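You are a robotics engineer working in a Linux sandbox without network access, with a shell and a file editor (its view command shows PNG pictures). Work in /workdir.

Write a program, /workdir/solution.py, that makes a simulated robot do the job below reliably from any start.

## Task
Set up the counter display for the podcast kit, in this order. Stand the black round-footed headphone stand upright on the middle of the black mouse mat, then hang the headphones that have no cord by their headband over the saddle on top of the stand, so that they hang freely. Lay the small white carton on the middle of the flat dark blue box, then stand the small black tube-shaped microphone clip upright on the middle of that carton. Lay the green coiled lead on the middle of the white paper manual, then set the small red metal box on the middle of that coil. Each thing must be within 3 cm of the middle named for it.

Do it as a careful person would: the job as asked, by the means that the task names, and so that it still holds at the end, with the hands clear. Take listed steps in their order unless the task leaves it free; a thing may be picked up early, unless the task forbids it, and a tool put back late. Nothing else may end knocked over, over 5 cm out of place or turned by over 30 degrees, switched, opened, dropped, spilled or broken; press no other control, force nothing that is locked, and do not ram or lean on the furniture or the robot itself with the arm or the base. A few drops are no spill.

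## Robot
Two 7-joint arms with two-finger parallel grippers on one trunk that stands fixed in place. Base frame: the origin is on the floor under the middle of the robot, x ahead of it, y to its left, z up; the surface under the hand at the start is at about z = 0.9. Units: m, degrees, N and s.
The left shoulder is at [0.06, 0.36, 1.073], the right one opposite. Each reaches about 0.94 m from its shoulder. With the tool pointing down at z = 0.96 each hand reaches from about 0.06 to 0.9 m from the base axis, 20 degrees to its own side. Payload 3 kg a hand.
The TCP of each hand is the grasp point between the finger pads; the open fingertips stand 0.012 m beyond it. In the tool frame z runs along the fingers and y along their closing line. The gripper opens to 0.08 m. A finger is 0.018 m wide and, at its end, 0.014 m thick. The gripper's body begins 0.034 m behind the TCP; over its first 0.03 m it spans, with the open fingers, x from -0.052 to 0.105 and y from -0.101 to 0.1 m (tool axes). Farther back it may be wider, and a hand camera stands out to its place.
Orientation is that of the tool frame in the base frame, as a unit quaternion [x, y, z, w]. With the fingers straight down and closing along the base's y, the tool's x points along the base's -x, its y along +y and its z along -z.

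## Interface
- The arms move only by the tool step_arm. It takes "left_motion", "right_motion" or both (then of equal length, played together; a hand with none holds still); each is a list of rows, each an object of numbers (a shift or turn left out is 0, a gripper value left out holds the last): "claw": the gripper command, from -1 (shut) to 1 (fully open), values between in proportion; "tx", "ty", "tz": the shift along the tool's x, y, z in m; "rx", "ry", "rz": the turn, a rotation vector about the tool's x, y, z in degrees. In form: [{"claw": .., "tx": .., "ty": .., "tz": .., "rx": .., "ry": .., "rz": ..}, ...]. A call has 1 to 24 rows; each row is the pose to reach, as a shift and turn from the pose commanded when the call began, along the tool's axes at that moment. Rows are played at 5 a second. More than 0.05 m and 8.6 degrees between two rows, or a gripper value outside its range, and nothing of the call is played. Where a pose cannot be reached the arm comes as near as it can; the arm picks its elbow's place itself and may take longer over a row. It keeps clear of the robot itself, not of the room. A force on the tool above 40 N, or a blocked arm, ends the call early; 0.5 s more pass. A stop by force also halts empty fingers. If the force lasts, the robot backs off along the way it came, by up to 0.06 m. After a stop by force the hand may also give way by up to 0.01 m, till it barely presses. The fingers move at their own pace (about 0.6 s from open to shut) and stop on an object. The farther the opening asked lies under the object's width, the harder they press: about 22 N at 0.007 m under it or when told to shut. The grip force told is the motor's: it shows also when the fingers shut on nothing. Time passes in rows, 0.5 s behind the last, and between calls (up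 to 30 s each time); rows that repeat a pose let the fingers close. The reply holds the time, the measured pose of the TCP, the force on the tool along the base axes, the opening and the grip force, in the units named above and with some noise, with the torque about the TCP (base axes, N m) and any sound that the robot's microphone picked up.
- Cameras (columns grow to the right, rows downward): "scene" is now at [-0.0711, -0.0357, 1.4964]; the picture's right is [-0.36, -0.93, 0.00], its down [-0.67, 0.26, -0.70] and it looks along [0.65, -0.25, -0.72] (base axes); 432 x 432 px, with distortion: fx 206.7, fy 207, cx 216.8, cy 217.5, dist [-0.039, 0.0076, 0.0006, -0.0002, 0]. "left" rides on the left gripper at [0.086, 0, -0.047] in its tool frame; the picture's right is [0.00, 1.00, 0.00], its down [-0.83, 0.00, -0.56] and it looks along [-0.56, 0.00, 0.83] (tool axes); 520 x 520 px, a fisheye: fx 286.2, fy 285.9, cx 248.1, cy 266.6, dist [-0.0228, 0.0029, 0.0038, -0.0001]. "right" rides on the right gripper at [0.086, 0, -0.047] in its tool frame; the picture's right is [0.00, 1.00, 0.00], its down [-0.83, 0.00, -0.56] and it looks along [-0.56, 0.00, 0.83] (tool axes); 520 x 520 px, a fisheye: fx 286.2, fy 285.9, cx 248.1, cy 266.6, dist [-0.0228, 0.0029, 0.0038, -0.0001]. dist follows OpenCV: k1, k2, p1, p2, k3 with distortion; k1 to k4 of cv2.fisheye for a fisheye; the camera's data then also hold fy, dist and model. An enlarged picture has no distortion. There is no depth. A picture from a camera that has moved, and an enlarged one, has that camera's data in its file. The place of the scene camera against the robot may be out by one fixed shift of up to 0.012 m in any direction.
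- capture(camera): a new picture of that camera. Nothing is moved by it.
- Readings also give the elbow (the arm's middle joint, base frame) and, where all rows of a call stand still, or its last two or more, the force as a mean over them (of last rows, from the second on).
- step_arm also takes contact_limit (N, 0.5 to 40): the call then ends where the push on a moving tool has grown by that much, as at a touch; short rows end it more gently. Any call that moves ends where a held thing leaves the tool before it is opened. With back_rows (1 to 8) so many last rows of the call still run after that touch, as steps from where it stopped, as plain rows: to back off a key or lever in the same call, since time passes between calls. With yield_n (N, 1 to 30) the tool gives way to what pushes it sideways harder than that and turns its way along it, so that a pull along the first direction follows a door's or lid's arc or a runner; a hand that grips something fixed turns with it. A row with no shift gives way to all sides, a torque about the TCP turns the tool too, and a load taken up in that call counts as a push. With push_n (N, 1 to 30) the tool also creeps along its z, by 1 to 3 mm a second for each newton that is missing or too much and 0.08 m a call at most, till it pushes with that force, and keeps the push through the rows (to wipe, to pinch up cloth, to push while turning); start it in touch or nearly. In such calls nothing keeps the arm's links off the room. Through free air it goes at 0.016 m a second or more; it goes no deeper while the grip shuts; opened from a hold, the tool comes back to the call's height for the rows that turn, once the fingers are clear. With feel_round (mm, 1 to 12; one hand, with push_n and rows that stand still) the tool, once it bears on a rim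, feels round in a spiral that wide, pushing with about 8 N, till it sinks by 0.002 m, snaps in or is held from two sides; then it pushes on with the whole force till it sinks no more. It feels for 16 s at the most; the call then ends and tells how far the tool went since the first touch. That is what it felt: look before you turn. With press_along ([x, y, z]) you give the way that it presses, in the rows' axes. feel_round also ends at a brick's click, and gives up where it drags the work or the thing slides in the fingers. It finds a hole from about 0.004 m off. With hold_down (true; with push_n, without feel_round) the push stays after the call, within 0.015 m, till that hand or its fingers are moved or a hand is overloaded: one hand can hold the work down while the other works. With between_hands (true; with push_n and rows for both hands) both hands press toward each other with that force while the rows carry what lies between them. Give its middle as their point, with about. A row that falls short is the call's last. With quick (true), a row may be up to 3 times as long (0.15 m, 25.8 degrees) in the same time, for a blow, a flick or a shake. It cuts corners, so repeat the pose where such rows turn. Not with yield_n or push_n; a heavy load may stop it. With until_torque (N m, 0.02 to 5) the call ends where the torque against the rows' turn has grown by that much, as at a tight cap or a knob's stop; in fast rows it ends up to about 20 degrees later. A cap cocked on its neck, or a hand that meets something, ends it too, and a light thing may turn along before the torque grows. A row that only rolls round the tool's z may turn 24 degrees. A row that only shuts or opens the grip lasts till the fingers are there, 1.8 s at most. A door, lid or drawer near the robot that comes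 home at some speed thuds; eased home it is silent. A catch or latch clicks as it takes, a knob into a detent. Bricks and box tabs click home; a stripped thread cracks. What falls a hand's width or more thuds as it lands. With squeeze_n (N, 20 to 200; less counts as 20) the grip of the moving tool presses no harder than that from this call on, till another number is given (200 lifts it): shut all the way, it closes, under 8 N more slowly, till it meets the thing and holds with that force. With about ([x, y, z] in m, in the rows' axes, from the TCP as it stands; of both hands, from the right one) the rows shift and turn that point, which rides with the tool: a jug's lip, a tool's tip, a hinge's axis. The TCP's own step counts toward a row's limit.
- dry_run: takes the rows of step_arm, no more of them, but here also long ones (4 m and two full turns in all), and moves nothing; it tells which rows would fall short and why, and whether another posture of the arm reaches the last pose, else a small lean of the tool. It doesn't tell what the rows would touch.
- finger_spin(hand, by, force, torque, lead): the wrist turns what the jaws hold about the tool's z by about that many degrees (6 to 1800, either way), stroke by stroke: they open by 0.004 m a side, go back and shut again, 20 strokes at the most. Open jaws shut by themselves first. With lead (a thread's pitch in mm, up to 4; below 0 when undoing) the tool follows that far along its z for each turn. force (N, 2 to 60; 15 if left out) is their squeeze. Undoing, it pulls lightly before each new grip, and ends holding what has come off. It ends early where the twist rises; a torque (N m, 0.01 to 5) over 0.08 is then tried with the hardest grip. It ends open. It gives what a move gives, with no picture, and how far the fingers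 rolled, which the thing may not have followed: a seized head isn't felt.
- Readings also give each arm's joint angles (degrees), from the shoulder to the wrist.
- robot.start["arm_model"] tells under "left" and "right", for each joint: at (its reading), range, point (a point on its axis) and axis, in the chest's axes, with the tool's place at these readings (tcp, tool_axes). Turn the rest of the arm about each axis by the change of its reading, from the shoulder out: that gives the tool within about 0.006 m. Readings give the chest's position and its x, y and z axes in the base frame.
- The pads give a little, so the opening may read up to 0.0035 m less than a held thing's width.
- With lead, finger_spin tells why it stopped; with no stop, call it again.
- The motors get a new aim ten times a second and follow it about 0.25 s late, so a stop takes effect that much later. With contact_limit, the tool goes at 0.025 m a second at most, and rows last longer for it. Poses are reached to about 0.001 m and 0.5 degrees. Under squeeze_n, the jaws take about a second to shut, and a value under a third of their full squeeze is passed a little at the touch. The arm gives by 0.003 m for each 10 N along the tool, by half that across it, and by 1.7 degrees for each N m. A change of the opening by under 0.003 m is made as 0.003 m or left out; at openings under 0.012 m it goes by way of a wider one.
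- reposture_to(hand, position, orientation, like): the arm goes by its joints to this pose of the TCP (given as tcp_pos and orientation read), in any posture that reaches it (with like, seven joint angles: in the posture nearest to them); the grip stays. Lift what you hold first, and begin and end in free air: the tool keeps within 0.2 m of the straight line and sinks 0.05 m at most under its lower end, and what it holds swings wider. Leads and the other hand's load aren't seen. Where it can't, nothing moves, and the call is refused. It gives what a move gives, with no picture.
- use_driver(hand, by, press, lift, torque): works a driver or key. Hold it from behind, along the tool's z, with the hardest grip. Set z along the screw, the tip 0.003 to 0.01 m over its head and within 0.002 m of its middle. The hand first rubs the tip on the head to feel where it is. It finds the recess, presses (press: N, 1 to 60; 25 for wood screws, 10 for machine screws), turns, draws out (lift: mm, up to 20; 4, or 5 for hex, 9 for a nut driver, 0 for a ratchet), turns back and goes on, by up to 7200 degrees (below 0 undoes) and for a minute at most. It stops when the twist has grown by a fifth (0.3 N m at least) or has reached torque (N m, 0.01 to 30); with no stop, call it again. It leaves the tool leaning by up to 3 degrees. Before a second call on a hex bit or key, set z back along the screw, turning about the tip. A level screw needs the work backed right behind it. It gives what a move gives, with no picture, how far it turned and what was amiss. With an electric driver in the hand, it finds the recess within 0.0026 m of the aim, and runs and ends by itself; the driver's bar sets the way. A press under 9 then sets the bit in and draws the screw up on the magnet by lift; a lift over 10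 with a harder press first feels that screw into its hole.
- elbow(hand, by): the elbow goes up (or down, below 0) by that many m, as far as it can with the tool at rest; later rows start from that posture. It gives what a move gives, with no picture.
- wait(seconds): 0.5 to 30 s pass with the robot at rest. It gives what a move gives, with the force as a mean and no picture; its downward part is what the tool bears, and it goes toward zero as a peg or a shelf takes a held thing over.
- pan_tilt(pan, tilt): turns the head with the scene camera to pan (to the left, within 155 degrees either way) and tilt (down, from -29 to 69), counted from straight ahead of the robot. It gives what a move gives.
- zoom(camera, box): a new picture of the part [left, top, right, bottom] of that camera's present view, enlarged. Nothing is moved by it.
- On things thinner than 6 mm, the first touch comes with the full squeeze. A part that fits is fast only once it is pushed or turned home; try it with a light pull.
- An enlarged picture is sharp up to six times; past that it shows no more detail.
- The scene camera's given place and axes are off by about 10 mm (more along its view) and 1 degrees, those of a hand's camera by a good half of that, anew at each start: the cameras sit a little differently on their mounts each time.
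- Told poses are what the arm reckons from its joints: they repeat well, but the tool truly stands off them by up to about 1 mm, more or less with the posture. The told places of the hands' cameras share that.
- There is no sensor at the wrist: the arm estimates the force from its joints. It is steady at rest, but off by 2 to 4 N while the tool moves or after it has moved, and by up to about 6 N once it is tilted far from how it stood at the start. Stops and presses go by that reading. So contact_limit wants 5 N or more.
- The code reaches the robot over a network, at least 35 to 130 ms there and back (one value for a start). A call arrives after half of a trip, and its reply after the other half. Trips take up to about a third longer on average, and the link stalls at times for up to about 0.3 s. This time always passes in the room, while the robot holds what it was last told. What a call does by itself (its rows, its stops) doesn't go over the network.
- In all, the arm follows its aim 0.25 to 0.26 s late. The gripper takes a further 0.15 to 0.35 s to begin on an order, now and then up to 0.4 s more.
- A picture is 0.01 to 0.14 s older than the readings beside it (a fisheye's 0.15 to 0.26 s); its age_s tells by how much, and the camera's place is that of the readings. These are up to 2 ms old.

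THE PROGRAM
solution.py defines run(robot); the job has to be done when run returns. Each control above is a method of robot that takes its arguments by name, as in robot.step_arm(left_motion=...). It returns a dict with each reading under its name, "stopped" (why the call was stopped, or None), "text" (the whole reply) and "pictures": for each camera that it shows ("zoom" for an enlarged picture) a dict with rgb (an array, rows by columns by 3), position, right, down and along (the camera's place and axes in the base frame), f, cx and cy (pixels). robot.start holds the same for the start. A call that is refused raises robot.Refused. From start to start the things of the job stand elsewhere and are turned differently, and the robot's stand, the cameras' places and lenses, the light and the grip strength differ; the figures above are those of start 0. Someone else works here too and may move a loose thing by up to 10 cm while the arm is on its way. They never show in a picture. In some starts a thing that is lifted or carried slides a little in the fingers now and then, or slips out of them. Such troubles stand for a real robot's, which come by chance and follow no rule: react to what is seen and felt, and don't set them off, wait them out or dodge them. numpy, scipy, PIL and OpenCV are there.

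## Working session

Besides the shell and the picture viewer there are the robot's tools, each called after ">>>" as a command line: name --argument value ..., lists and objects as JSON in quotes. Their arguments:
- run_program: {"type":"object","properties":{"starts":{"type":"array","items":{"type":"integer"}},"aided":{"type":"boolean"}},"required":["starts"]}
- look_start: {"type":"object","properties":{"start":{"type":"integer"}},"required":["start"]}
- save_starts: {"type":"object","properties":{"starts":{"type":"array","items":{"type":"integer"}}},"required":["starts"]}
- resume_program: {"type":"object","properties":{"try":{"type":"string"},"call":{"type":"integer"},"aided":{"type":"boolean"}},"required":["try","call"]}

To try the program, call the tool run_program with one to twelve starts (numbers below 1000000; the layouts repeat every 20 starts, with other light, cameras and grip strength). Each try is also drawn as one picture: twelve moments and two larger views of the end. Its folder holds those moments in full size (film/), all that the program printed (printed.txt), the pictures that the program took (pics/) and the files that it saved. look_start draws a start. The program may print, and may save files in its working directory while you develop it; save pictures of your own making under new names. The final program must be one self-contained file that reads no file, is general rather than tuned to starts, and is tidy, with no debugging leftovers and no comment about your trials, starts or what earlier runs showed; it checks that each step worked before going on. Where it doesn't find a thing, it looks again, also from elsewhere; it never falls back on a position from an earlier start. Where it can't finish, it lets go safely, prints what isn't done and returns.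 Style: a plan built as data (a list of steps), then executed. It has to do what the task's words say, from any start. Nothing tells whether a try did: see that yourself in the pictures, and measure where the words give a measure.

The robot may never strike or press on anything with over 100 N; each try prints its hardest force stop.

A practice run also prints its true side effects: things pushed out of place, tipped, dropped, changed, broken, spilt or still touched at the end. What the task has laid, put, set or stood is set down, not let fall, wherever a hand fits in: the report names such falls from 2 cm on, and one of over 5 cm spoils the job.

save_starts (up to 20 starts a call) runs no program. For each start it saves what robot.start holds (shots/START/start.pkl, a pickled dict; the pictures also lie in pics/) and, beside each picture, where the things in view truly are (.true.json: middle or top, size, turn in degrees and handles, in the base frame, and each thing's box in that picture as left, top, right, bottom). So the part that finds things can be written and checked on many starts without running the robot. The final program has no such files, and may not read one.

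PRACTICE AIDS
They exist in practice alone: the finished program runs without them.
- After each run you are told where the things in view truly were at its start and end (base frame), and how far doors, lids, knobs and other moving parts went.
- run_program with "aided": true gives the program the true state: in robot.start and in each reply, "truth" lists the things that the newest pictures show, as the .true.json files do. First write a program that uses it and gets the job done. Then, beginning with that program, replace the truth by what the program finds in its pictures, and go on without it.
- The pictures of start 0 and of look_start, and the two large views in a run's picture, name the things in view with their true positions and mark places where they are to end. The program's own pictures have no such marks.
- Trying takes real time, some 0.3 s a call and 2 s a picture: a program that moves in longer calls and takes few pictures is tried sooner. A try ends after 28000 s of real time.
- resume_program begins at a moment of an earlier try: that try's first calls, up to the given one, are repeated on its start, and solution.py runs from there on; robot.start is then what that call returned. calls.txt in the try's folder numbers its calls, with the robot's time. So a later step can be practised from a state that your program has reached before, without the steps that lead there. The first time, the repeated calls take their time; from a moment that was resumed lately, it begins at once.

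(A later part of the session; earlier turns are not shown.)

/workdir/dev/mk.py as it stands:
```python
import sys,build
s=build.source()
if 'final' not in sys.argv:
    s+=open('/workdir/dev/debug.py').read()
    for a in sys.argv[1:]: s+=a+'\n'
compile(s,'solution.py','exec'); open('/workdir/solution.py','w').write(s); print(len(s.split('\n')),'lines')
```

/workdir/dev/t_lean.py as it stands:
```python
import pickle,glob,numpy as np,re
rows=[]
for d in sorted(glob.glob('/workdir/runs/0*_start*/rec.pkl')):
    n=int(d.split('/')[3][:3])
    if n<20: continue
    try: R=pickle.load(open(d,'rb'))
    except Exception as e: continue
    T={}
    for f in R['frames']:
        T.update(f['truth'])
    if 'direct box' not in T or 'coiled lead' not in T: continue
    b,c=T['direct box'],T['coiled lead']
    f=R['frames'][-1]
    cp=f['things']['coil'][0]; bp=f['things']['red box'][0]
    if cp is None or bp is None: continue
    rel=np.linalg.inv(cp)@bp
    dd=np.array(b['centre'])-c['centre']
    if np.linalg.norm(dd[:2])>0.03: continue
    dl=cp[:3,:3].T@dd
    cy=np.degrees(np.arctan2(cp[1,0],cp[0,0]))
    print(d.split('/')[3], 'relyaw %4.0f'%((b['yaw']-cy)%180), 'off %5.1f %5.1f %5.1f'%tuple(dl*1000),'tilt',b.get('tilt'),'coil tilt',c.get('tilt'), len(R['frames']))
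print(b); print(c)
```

>>> run_program --starts '[1004,83,84,87,90,91,96,98]' --aided true

```text
start 1004: the program ran to its end; ended at 221 s after 129 calls; force stops 0; side effects: none; picture: runs/034_start1004/film.png
truly, at the start (base frame, m): headphone stand middle [0.277, 0.201, 1.011], turned 102.0 degrees; mouse mat middle [0.271, -0.013, 0.901], turned -70.0 degrees; spare headphones middle [0.42, -0.318, 1.004], turned -162.0 degrees; headphone stand saddle top [0.277, 0.201, 1.121], turned 102.0 degrees; microphone carton middle [0.58, 0.188, 0.93], turned 0.0 degrees; adapter box middle [0.578, -0.121, 0.925], turned -77.0 degrees; microphone clip middle [0.466, 0.308, 0.935], turned 39.0 degrees; coiled lead middle [0.566, -0.618, 0.915], turned 5.0 degrees; manual middle [0.271, -0.546, 0.909], turned -123.0 degrees; direct box middle [0.582, -0.386, 0.912], turned 107.0 degrees
truly, at the end (base frame, m): headphone stand middle [0.269, -0.014, 1.014], turned 50.0 degrees; mouse mat middle [0.271, -0.013, 0.901], turned -70.0 degrees; spare headphones middle [0.268, -0.014, 1.032], turned -128.0 degrees; headphone stand saddle top [0.269, -0.014, 1.124], turned 50.0 degrees; microphone carton middle [0.58, -0.121, 0.98], turned -77.0 degrees; adapter box middle [0.578, -0.121, 0.925], turned -77.0 degrees; microphone clip middle [0.581, -0.121, 1.045], turned 29.0 degrees; coiled lead middle [0.269, -0.549, 0.928], turned -2.0 degrees; manual middle [0.27, -0.546, 0.909], turned -123.0 degrees; direct box middle [0.268, -0.561, 0.955], turned 150.0 degrees
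truly, parts that move: rear case latch turns from 0 (shut) to 80 (open) degrees: -0 at the start, -0 to -0 on the way, -0 at the end; channel four level knob turns from 0 (shut) to 270 (open) degrees: 110 at the start, 110 to 110 on the way, 110 at the end; channel four bass knob turns from 0 (shut) to 270 (open) degrees: 70 at the start, 70 to 70 on the way, 70 at the end; channel three level knob turns from 0 (shut) to 270 (open) degrees: 160 at the start, 160 to 160 on the way, 160 at the end; channel four treble knob turns from 0 (shut) to 270 (open) degrees: 135 at the start, 135 to 135 on the way, 135 at the end; channel three bass knob turns from 0 (shut) to 270 (open) degrees: 110 at the start, 110 to 110 on the way, 110 at the end; channel two level knob turns from 0 (shut) to 270 (open) degrees: 135 at the start, 135 to 135 on the way, 135 at the end; channel four input slides from 0 (shut) to 0 (open) mm: -0 at the start, -0 to -0 on the way, -0 at the end

start 83: the program ran to its end; ended at 270 s after 140 calls; force stops 0; side effects: none; picture: runs/034_start83/film.png
truly, at the start (base frame, m): headphone stand middle [0.569, 0.198, 1.011], turned -178.0 degrees; mouse mat middle [0.416, 0.004, 0.901], turned 44.0 degrees; spare headphones middle [0.416, -0.251, 1.004], turned 7.0 degrees; headphone stand saddle top [0.569, 0.198, 1.121], turned -178.0 degrees; microphone carton middle [0.817, 0.113, 0.93], turned 0.0 degrees; adapter box middle [0.75, -0.125, 0.925], turned 109.0 degrees; microphone clip middle [0.467, 0.35, 0.935], turned 45.0 degrees; coiled lead middle [0.72, -0.514, 0.915], turned 36.0 degrees; manual middle [0.391, -0.501, 0.907], turned 91.0 degrees; direct box middle [0.664, -0.286, 0.912], turned -18.0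 degrees
truly, at the end (base frame, m): headphone stand middle [0.416, 0.004, 1.014], turned 14.0 degrees; mouse mat middle [0.416, 0.004, 0.901], turned 44.0 degrees; spare headphones middle [0.416, 0.004, 1.032], turned 14.0 degrees; headphone stand saddle top [0.416, 0.004, 1.124], turned 14.0 degrees; microphone carton middle [0.75, -0.126, 0.98], turned 49.0 degrees; adapter box middle [0.75, -0.125, 0.925], turned 109.0 degrees; microphone clip middle [0.75, -0.126, 1.045], turned 47.0 degrees; coiled lead middle [0.393, -0.502, 0.926], turned 31.0 degrees; manual middle [0.391, -0.501, 0.907], turned 91.0 degrees; direct box middle [0.387, -0.488, 0.953], turned 2.0 degrees; rear case latch middle [0.221, -0.726, 1.174], turned to -0.0 degrees (shut 0.0, open 80.0); boom forearm middle [0.199, 0.695, 1.275], turned to -0.0 degrees (shut -40.0, open 60.0)
truly, parts that move: case lid turns from 0 (shut) to 88 (open) degrees: 0 at the start, 0 to 0 on the way, 0 at the end; rear case latch turns from 0 (shut) to 80 (open) degrees: -0 at the start, -0 to -0 on the way, -0 at the end; front case latch turns from 0 (shut) to 80 (open) degrees: -0 at the start, -0 to -0 on the way, -0 at the end; boom forearm turns from -40 (shut) to 60 (open) degrees: -0 at the start, -0 to -0 on the way, -0 at the end; channel four level knob turns from 0 (shut) to 270 (open) degrees: 110 at the start, 110 to 110 on the way, 110 at the end; channel four bass knob turns from 0 (shut) to 270 (open) degrees: 70 at the start, 70 to 70 on the way, 70 at the end; channel four treble knob turns from 0 (shut) to 270 (open) degrees: 135 at the start, 135 to 135 on the way, 135 at the end; channel three level knob turns from 0 (shut) to 270 (open) degrees: 160 at the start, 160 to 160 on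 the way, 160 at the end
stand the headphone stand on the mouse mat: stand not where it was

start 84: the program ran to its end; ended at 190 s after 124 calls; force stops 0; side effects: none; picture: runs/034_start84/film.png
truly, at the start (base frame, m): headphone stand middle [0.277, 0.201, 1.011], turned 102.0 degrees; mouse mat middle [0.271, -0.013, 0.901], turned -70.0 degrees; spare headphones middle [0.42, -0.318, 1.004], turned -162.0 degrees; headphone stand saddle top [0.277, 0.201, 1.121], turned 102.0 degrees; microphone carton middle [0.58, 0.188, 0.93], turned 0.0 degrees; adapter box middle [0.578, -0.121, 0.925], turned -77.0 degrees; microphone clip middle [0.466, 0.308, 0.935], turned 39.0 degrees; coiled lead middle [0.566, -0.618, 0.915], turned 5.0 degrees; manual middle [0.271, -0.546, 0.909], turned -123.0 degrees; direct box middle [0.582, -0.386, 0.912], turned 107.0 degrees
truly, at the end (base frame, m): headphone stand middle [0.269, -0.012, 1.014], turned 50.0 degrees; mouse mat middle [0.271, -0.013, 0.901], turned -70.0 degrees; spare headphones middle [0.269, -0.011, 1.032], turned -129.0 degrees; headphone stand saddle top [0.27, -0.012, 1.124], turned 50.0 degrees; microphone carton middle [0.579, -0.119, 0.98], turned -77.0 degrees; adapter box middle [0.578, -0.121, 0.925], turned -77.0 degrees; microphone clip middle [0.577, -0.121, 1.045], turned 39.0 degrees; coiled lead middle [0.268, -0.547, 0.928], turned -3.0 degrees; manual middle [0.271, -0.546, 0.909], turned -123.0 degrees; direct box middle [0.268, -0.558, 0.955], turned 153.0 degrees
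truly, parts that move: rear case latch turns from 0 (shut) to 80 (open) degrees: -0 at the start, -0 to -0 on the way, -0 at the end; channel four level knob turns from 0 (shut) to 270 (open) degrees: 110 at the start, 110 to 110 on the way, 110 at the end; channel four bass knob turns from 0 (shut) to 270 (open) degrees: 70 at the start, 70 to 70 on the way, 70 at the end; channel three level knob turns from 0 (shut) to 270 (open) degrees: 160 at the start, 160 to 160 on the way, 160 at the end; channel four treble knob turns from 0 (shut) to 270 (open) degrees: 135 at the start, 135 to 135 on the way, 135 at the end; channel three bass knob turns from 0 (shut) to 270 (open) degrees: 110 at the start, 110 to 110 on the way, 110 at the end; channel two level knob turns from 0 (shut) to 270 (open) degrees: 135 at the start, 135 to 135 on the way, 135 at the end; channel four input slides from 0 (shut) to 0 (open) mm: -0 at the start, -0 to -0 on the way, -0 at the end

start 87: the program ran to its end; ended at 229 s after 134 calls; force stops 0; side effects: none; picture: runs/034_start87/film.png
truly, at the start (base frame, m): headphone stand middle [0.491, 0.019, 1.011], turned 89.0 degrees; mouse mat middle [0.344, -0.171, 0.901], turned 150.0 degrees; spare headphones middle [0.354, -0.363, 1.004], turned -169.0 degrees; headphone stand saddle top [0.491, 0.019, 1.121], turned 89.0 degrees; microphone carton middle [0.678, -0.052, 0.93], turned 0.0 degrees; adapter box middle [0.747, -0.331, 0.925], turned 18.0 degrees; microphone clip middle [0.266, 0.086, 0.935], turned 35.0 degrees; coiled lead middle [0.667, -0.696, 0.915], turned -66.0 degrees; manual middle [0.452, -0.709, 0.906], turned -88.0 degrees; direct box middle [0.579, -0.374, 0.912], turned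 78.0 degrees
truly, at the end (base frame, m): headphone stand middle [0.344, -0.17, 1.014], turned 30.0 degrees; mouse mat middle [0.344, -0.171, 0.901], turned 150.0 degrees; spare headphones middle [0.344, -0.172, 1.032], turned -149.0 degrees; headphone stand saddle top [0.344, -0.171, 1.124], turned 30.0 degrees; microphone carton middle [0.748, -0.331, 0.98], turned 19.0 degrees; adapter box middle [0.747, -0.331, 0.925], turned 18.0 degrees; microphone clip middle [0.747, -0.331, 1.045], turned 48.0 degrees; coiled lead middle [0.455, -0.706, 0.923], turned -87.0 degrees; manual middle [0.454, -0.708, 0.904], turned -88.0 degrees; direct box middle [0.441, -0.706, 0.95], turned 66.0 degrees
truly, parts that move: rear case latch turns from 0 (shut) to 80 (open) degrees: -0 at the start, -0 to -0 on the way, -0 at the end; channel four level knob turns from 0 (shut) to 270 (open) degrees: 110 at the start, 110 to 110 on the way, 110 at the end; channel four bass knob turns from 0 (shut) to 270 (open) degrees: 70 at the start, 70 to 70 on the way, 70 at the end; channel four treble knob turns from 0 (shut) to 270 (open) degrees: 135 at the start, 135 to 135 on the way, 135 at the end; channel three level knob turns from 0 (shut) to 270 (open) degrees: 160 at the start, 160 to 160 on the way, 160 at the end; channel three bass knob turns from 0 (shut) to 270 (open) degrees: 110 at the start, 110 to 110 on the way, 110 at the end; channel four input slides from 0 (shut) to 0 (open) mm: -0 at the start, -0 to -0 on the way, -0 at the end; channel three input slides from 0 (shut) to 0 (open) mm: -0 at the start, -0 to -0 on the way, -0 at the end
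lay the carton on the blue box: carton not where it was

start 90: the program ran to its end; ended at 235 s after 130 calls; force stops 0; side effects: none; picture: runs/034_start90/film.png
truly, at the start (base frame, m): headphone stand middle [0.393, 0.185, 1.011], turned -169.0 degrees; mouse mat middle [0.423, -0.04, 0.901], turned 97.0 degrees; spare headphones middle [0.413, -0.382, 1.004], turned 8.0 degrees; headphone stand saddle top [0.393, 0.185, 1.121], turned -169.0 degrees; microphone carton middle [0.778, 0.163, 0.93], turned 0.0 degrees; adapter box middle [0.708, -0.142, 0.925], turned -98.0 degrees; microphone clip middle [0.431, 0.419, 0.935], turned 42.0 degrees; coiled lead middle [0.731, -0.689, 0.915], turned 32.0 degrees; manual middle [0.45, -0.755, 0.907], turned 67.0 degrees; direct box middle [0.621, -0.354, 0.912], turned -117.0 degrees
truly, at the end (base frame, m): headphone stand middle [0.422, -0.041, 1.014], turned 37.0 degrees; mouse mat middle [0.423, -0.04, 0.901], turned 97.0 degrees; spare headphones middle [0.422, -0.041, 1.032], turned 35.0 degrees; headphone stand saddle top [0.422, -0.041, 1.124], turned 37.0 degrees; microphone carton middle [0.707, -0.142, 0.98], turned -128.0 degrees; adapter box middle [0.708, -0.142, 0.925], turned -98.0 degrees; microphone clip middle [0.708, -0.142, 1.045], turned 28.0 degrees; coiled lead middle [0.448, -0.755, 0.927], turned 38.0 degrees; manual middle [0.45, -0.755, 0.907], turned 67.0 degrees; direct box middle [0.454, -0.767, 0.953], turned -118.0 degrees; boom forearm middle [0.199, 0.595, 1.275], turned to -0.0 degrees (shut -40.0, open 60.0); rear case latch middle [0.221, -0.826, 1.174], turned to -0.0 degrees (shut 0.0, open 80.0)
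truly, parts that move: rear case latch turns from 0 (shut) to 80 (open) degrees: -0 at the start, -0 to -0 on the way, -0 at the end; boom forearm turns from -40 (shut) to 60 (open) degrees: -0 at the start, -0 to -0 on the way, -0 at the end; channel four level knob turns from 0 (shut) to 270 (open) degrees: 110 at the start, 110 to 110 on the way, 110 at the end; channel four bass knob turns from 0 (shut) to 270 (open) degrees: 70 at the start, 70 to 70 on the way, 70 at the end; channel three level knob turns from 0 (shut) to 270 (open) degrees: 160 at the start, 160 to 160 on the way, 160 at the end; channel four treble knob turns from 0 (shut) to 270 (open) degrees: 135 at the start, 135 to 135 on the way, 135 at the end; channel three bass knob turns from 0 (shut) to 270 (open) degrees: 110 at the start, 110 to 110 on the way, 110 at the end; channel two level knob turns from 0 (shut) to 270 (open) degrees: 135 at the start, 135 to 135 on the way, 135 at the end

start 91: the program ran to its end; ended at 238 s after 142 calls; force stops 0; side effects: none; picture: runs/034_start91/film.png
truly, at the start (base frame, m): headphone stand middle [0.501, 0.269, 1.011], turned 85.0 degrees; mouse mat middle [0.443, 0.021, 0.901], turned -179.0 degrees; spare headphones middle [0.426, -0.184, 1.004], turned -176.0 degrees; headphone stand saddle top [0.501, 0.269, 1.121], turned 85.0 degrees; microphone carton middle [0.71, 0.169, 0.93], turned 0.0 degrees; adapter box middle [0.779, -0.126, 0.925], turned 50.0 degrees; microphone clip middle [0.34, 0.226, 0.935], turned 65.0 degrees; coiled lead middle [0.708, -0.484, 0.915], turned -86.0 degrees; manual middle [0.493, -0.601, 0.907], turned 61.0 degrees; direct box middle [0.781, -0.361, 0.912], turned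 154.0 degrees
truly, at the end (base frame, m): headphone stand middle [0.444, 0.022, 1.014], turned 1.0 degrees; mouse mat middle [0.443, 0.021, 0.901], turned -179.0 degrees; spare headphones middle [0.444, 0.021, 1.032], turned -177.0 degrees; headphone stand saddle top [0.444, 0.022, 1.124], turned 1.0 degrees; microphone carton middle [0.78, -0.128, 0.98], turned 50.0 degrees; adapter box middle [0.779, -0.126, 0.925], turned 50.0 degrees; microphone clip middle [0.78, -0.127, 1.045], turned 47.0 degrees; coiled lead middle [0.496, -0.598, 0.926], turned -89.0 degrees; manual middle [0.493, -0.601, 0.907], turned 61.0 degrees; direct box middle [0.512, -0.598, 0.952], turned 117.0 degrees; rear case latch middle [0.17, -0.726, 1.174], turned to -0.0 degrees (shut 0.0, open 80.0)
truly, parts that move: rear case latch turns from 0 (shut) to 80 (open) degrees: -0 at the start, -0 to -0 on the way, -0 at the end; channel four level knob turns from 0 (shut) to 270 (open) degrees: 110 at the start, 110 to 110 on the way, 110 at the end; channel four bass knob turns from 0 (shut) to 270 (open) degrees: 70 at the start, 70 to 70 on the way, 70 at the end; channel three level knob turns from 0 (shut) to 270 (open) degrees: 160 at the start, 160 to 160 on the way, 160 at the end; channel four treble knob turns from 0 (shut) to 270 (open) degrees: 135 at the start, 135 to 135 on the way, 135 at the end; channel three bass knob turns from 0 (shut) to 270 (open) degrees: 110 at the start, 110 to 110 on the way, 110 at the end; channel three treble knob turns from 0 (shut) to 270 (open) degrees: 70 at the start, 70 to 70 on the way, 70 at the end; channel four input slides from 0 (shut) to 0 (open) mm: -0 at the start, -0 to -0 on the way, -0 at the end

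start 96: the program ran to its end; ended at 224 s after 136 calls; force stops 0; side effects: none; picture: runs/034_start96/film.png
truly, at the start (base frame, m): headphone stand middle [0.386, 0.076, 1.011], turned -118.0 degrees; mouse mat middle [0.378, -0.147, 0.901], turned -101.0 degrees; spare headphones middle [0.477, -0.381, 1.004], turned -55.0 degrees; headphone stand saddle top [0.386, 0.076, 1.121], turned -118.0 degrees; microphone carton middle [0.621, -0.07, 0.93], turned 0.0 degrees; adapter box middle [0.765, -0.248, 0.925], turned -178.0 degrees; microphone clip middle [0.634, 0.238, 0.935], turned 149.0 degrees; coiled lead middle [0.794, -0.442, 0.915], turned -80.0 degrees; manual middle [0.511, -0.62, 0.904], turned -113.0 degrees; direct box middle [0.614, -0.44, 0.912], turned -93.0 degrees
truly, at the end (base frame, m): headphone stand middle [0.377, -0.147, 1.014], turned 20.0 degrees; mouse mat middle [0.378, -0.147, 0.901], turned -101.0 degrees; spare headphones middle [0.378, -0.147, 1.032], turned 20.0 degrees; headphone stand saddle top [0.377, -0.147, 1.124], turned 20.0 degrees; microphone carton middle [0.766, -0.248, 0.98], turned 2.0 degrees; adapter box middle [0.765, -0.248, 0.925], turned -178.0 degrees; microphone clip middle [0.764, -0.25, 1.045], turned 130.0 degrees; coiled lead middle [0.509, -0.622, 0.923], turned -83.0 degrees; manual middle [0.511, -0.62, 0.904], turned -113.0 degrees; direct box middle [0.523, -0.621, 0.95], turned -109.0 degrees; rear case latch middle [0.171, -0.726, 1.174], turned to -0.0 degrees (shut 0.0, open 80.0)
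truly, parts that move: rear case latch turns from 0 (shut) to 80 (open) degrees: -0 at the start, -0 to -0 on the way, -0 at the end; channel four level knob turns from 0 (shut) to 270 (open) degrees: 110 at the start, 110 to 110 on the way, 110 at the end; channel four bass knob turns from 0 (shut) to 270 (open) degrees: 70 at the start, 70 to 70 on the way, 70 at the end; channel three level knob turns from 0 (shut) to 270 (open) degrees: 160 at the start, 160 to 160 on the way, 160 at the end; channel four treble knob turns from 0 (shut) to 270 (open) degrees: 135 at the start, 135 to 135 on the way, 135 at the end; channel three bass knob turns from 0 (shut) to 270 (open) degrees: 110 at the start, 110 to 110 on the way, 110 at the end; channel two level knob turns from 0 (shut) to 270 (open) degrees: 135 at the start, 135 to 135 on the way, 135 at the end; channel four input slides from 0 (shut) to 0 (open) mm: -0 at the start, -0 to -0 on the way, -0 at the end
set the red box on the coil: red box not where it was

start 98: the program ran to its end; ended at 218 s after 125 calls; force stops 0; side effects: none; picture: runs/034_start98/film.png
truly, at the start (base frame, m): headphone stand middle [0.55, 0.05, 1.011], turned -87.0 degrees; mouse mat middle [0.412, -0.146, 0.901], turned 178.0 degrees; spare headphones middle [0.343, -0.363, 1.004], turned -38.0 degrees; headphone stand saddle top [0.55, 0.05, 1.121], turned -87.0 degrees; microphone carton middle [0.796, -0.087, 0.93], turned 0.0 degrees; adapter box middle [0.656, -0.224, 0.925], turned -14.0 degrees; microphone clip middle [0.466, 0.237, 0.935], turned 48.0 degrees; coiled lead middle [0.75, -0.499, 0.915], turned 69.0 degrees; manual middle [0.476, -0.65, 0.907], turned -172.0 degrees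; direct box middle [0.598, -0.461, 0.912], turned 5.0 degrees; rear case latch middle [0.17, -0.726, 1.174], turned to -0.0 degrees (shut 0.0, open 80.0)
truly, at the end (base frame, m): headphone stand middle [0.412, -0.146, 1.014], turned -2.0 degrees; mouse mat middle [0.412, -0.146, 0.901], turned 178.0 degrees; spare headphones middle [0.412, -0.147, 1.032], turned -3.0 degrees; headphone stand saddle top [0.412, -0.146, 1.124], turned -2.0 degrees; microphone carton middle [0.656, -0.225, 0.98], turned -14.0 degrees; adapter box middle [0.656, -0.224, 0.925], turned -14.0 degrees; microphone clip middle [0.657, -0.225, 1.045], turned 57.0 degrees; coiled lead middle [0.475, -0.651, 0.926], turned 68.0 degrees; manual middle [0.476, -0.651, 0.907], turned -172.0 degrees; direct box middle [0.489, -0.657, 0.953], turned 43.0 degrees; rear case latch middle [0.17, -0.726, 1.174], turned to -0.0 degrees (shut 0.0, open 80.0)
truly, parts that move: rear case latch turns from 0 (shut) to 80 (open) degrees: -0 at the start, -0 to -0 on the way, -0 at the end; channel four level knob turns from 0 (shut) to 270 (open) degrees: 110 at the start, 110 to 110 on the way, 110 at the end; channel four bass knob turns from 0 (shut) to 270 (open) degrees: 70 at the start, 70 to 70 on the way, 70 at the end; channel four treble knob turns from 0 (shut) to 270 (open) degrees: 135 at the start, 135 to 135 on the way, 135 at the end; channel three level knob turns from 0 (shut) to 270 (open) degrees: 160 at the start, 160 to 160 on the way, 160 at the end; channel three bass knob turns from 0 (shut) to 270 (open) degrees: 110 at the start, 110 to 110 on the way, 110 at the end; channel four input slides from 0 (shut) to 0 (open) mm: -0 at the start, -0 to -0 on the way, -0 at the end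; case lid turns from 0 (shut) to 88 (open) degrees: 0 at the start, 0 to 0 on the way, 0 at the end
```

```bash
cd /workdir/dev; python t_lean.py | grep 034_; grep -A5 "  held " ../runs/034*/log.txt | grep "LOST\|LOCATE" | cut -c1-170; grep -h "NOT DONE" ../runs/034*/log.txt; grep -c "PRINT done" ../runs/034*/log.txt | tr '\n' ' '; python mk.py final; awk 'length>110' ../solution.py | wc -l; python -m pyflakes ../solution.py 2>&1 | head; grep -n "open(\|pickle\|truth\|/workdir" ../solution.py; diff final_v1.py ../solution.py; cp ../solution.py final_v2.py; md5sum ../solution.py
```

```text
034_start1004 relyaw  151 off  -0.7 -12.0  27.0 tilt 0 coil tilt 0 54
034_start83 relyaw  154 off   0.8  15.2  27.0 tilt 2 coil tilt 2 58
034_start84 relyaw  155 off   0.5 -11.1  27.0 tilt 0 coil tilt 0 52
034_start87 relyaw  156 off  -0.5 -14.6  26.7 tilt 0 coil tilt 0 56
034_start90 relyaw   26 off  -1.0 -12.7  26.3 tilt 2 coil tilt 2 53
034_start91 relyaw   25 off  -0.3  15.1  26.5 tilt 2 coil tilt 2 57
034_start96 relyaw  155 off  -0.1  14.1  27.0 tilt 0 coil tilt 0 58
034_start98 relyaw  156 off   1.0 -14.7  27.3 tilt 2 coil tilt 2 51
../runs/034_start1004/log.txt:6 ../runs/034_start83/log.txt:6 ../runs/034_start84/log.txt:6 ../runs/034_start87/log.txt:6 ../runs/034_start90/log.txt:6 ../runs/034_start91/log.txt:6 ../runs/034_start96/log.txt:6 ../runs/034_start98/log.txt:6 2171 lines
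0
python3.13: No module named pyflakes
1112c1112,1113
<     crosswise: the cost of resting across the base.
---
>     crosswise: the cost of resting across the base; aside: how far from the very middle, either
>     way along the base's y axis, it finds a level seat.
1120a1122
>     aside: float = 0.0
1295,1296c1297,1298
<         for yaw in step.turns:
<             pose = base.pose @ shift(0, 0, step.height) @ turn("z", yaw)
---
>         for yaw, aside in itertools.product(step.turns, sorted({-step.aside, step.aside})):
>             pose = base.pose @ shift(0, aside, step.height) @ turn("z", yaw)
1919c1921,1922
<             if self.offset(step) < (ALLOWED if final else 0 if things[step.thing].fell else CENTRED):
---
>             centred = 0 if things[step.thing].fell else CENTRED + step.aside / 2
>             if self.offset(step) < (ALLOWED if final else centred):
2077a2081,2082
>             if self.eyes.refit(base, views).quality < SURE:
>                 views += self.eyes.look(OTHER[thing.held_by], "scene")
2080c2085
<                 self.eyes.locate(base, self.eyes.look(*CAMERAS))
---
>                 self.eyes.locate(base, views)
2118a2124,2125
>         if thing.kind.axle and tilt(origin) < 10:
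>             origin = reclined(thing.kind, [origin], RECLINE)[0]
2148c2155,2156
<     Step("set the red box on the coil", "red box", "coil", height=0.028, turns=(25, 155, 205, 335)),
---
>     Step("set the red box on the coil", "red box", "coil", height=0.029, turns=(25, 155, 205, 335),
>          aside=0.014),
7c2d498a665f88ec72222884f399d28d  ../solution.py
```

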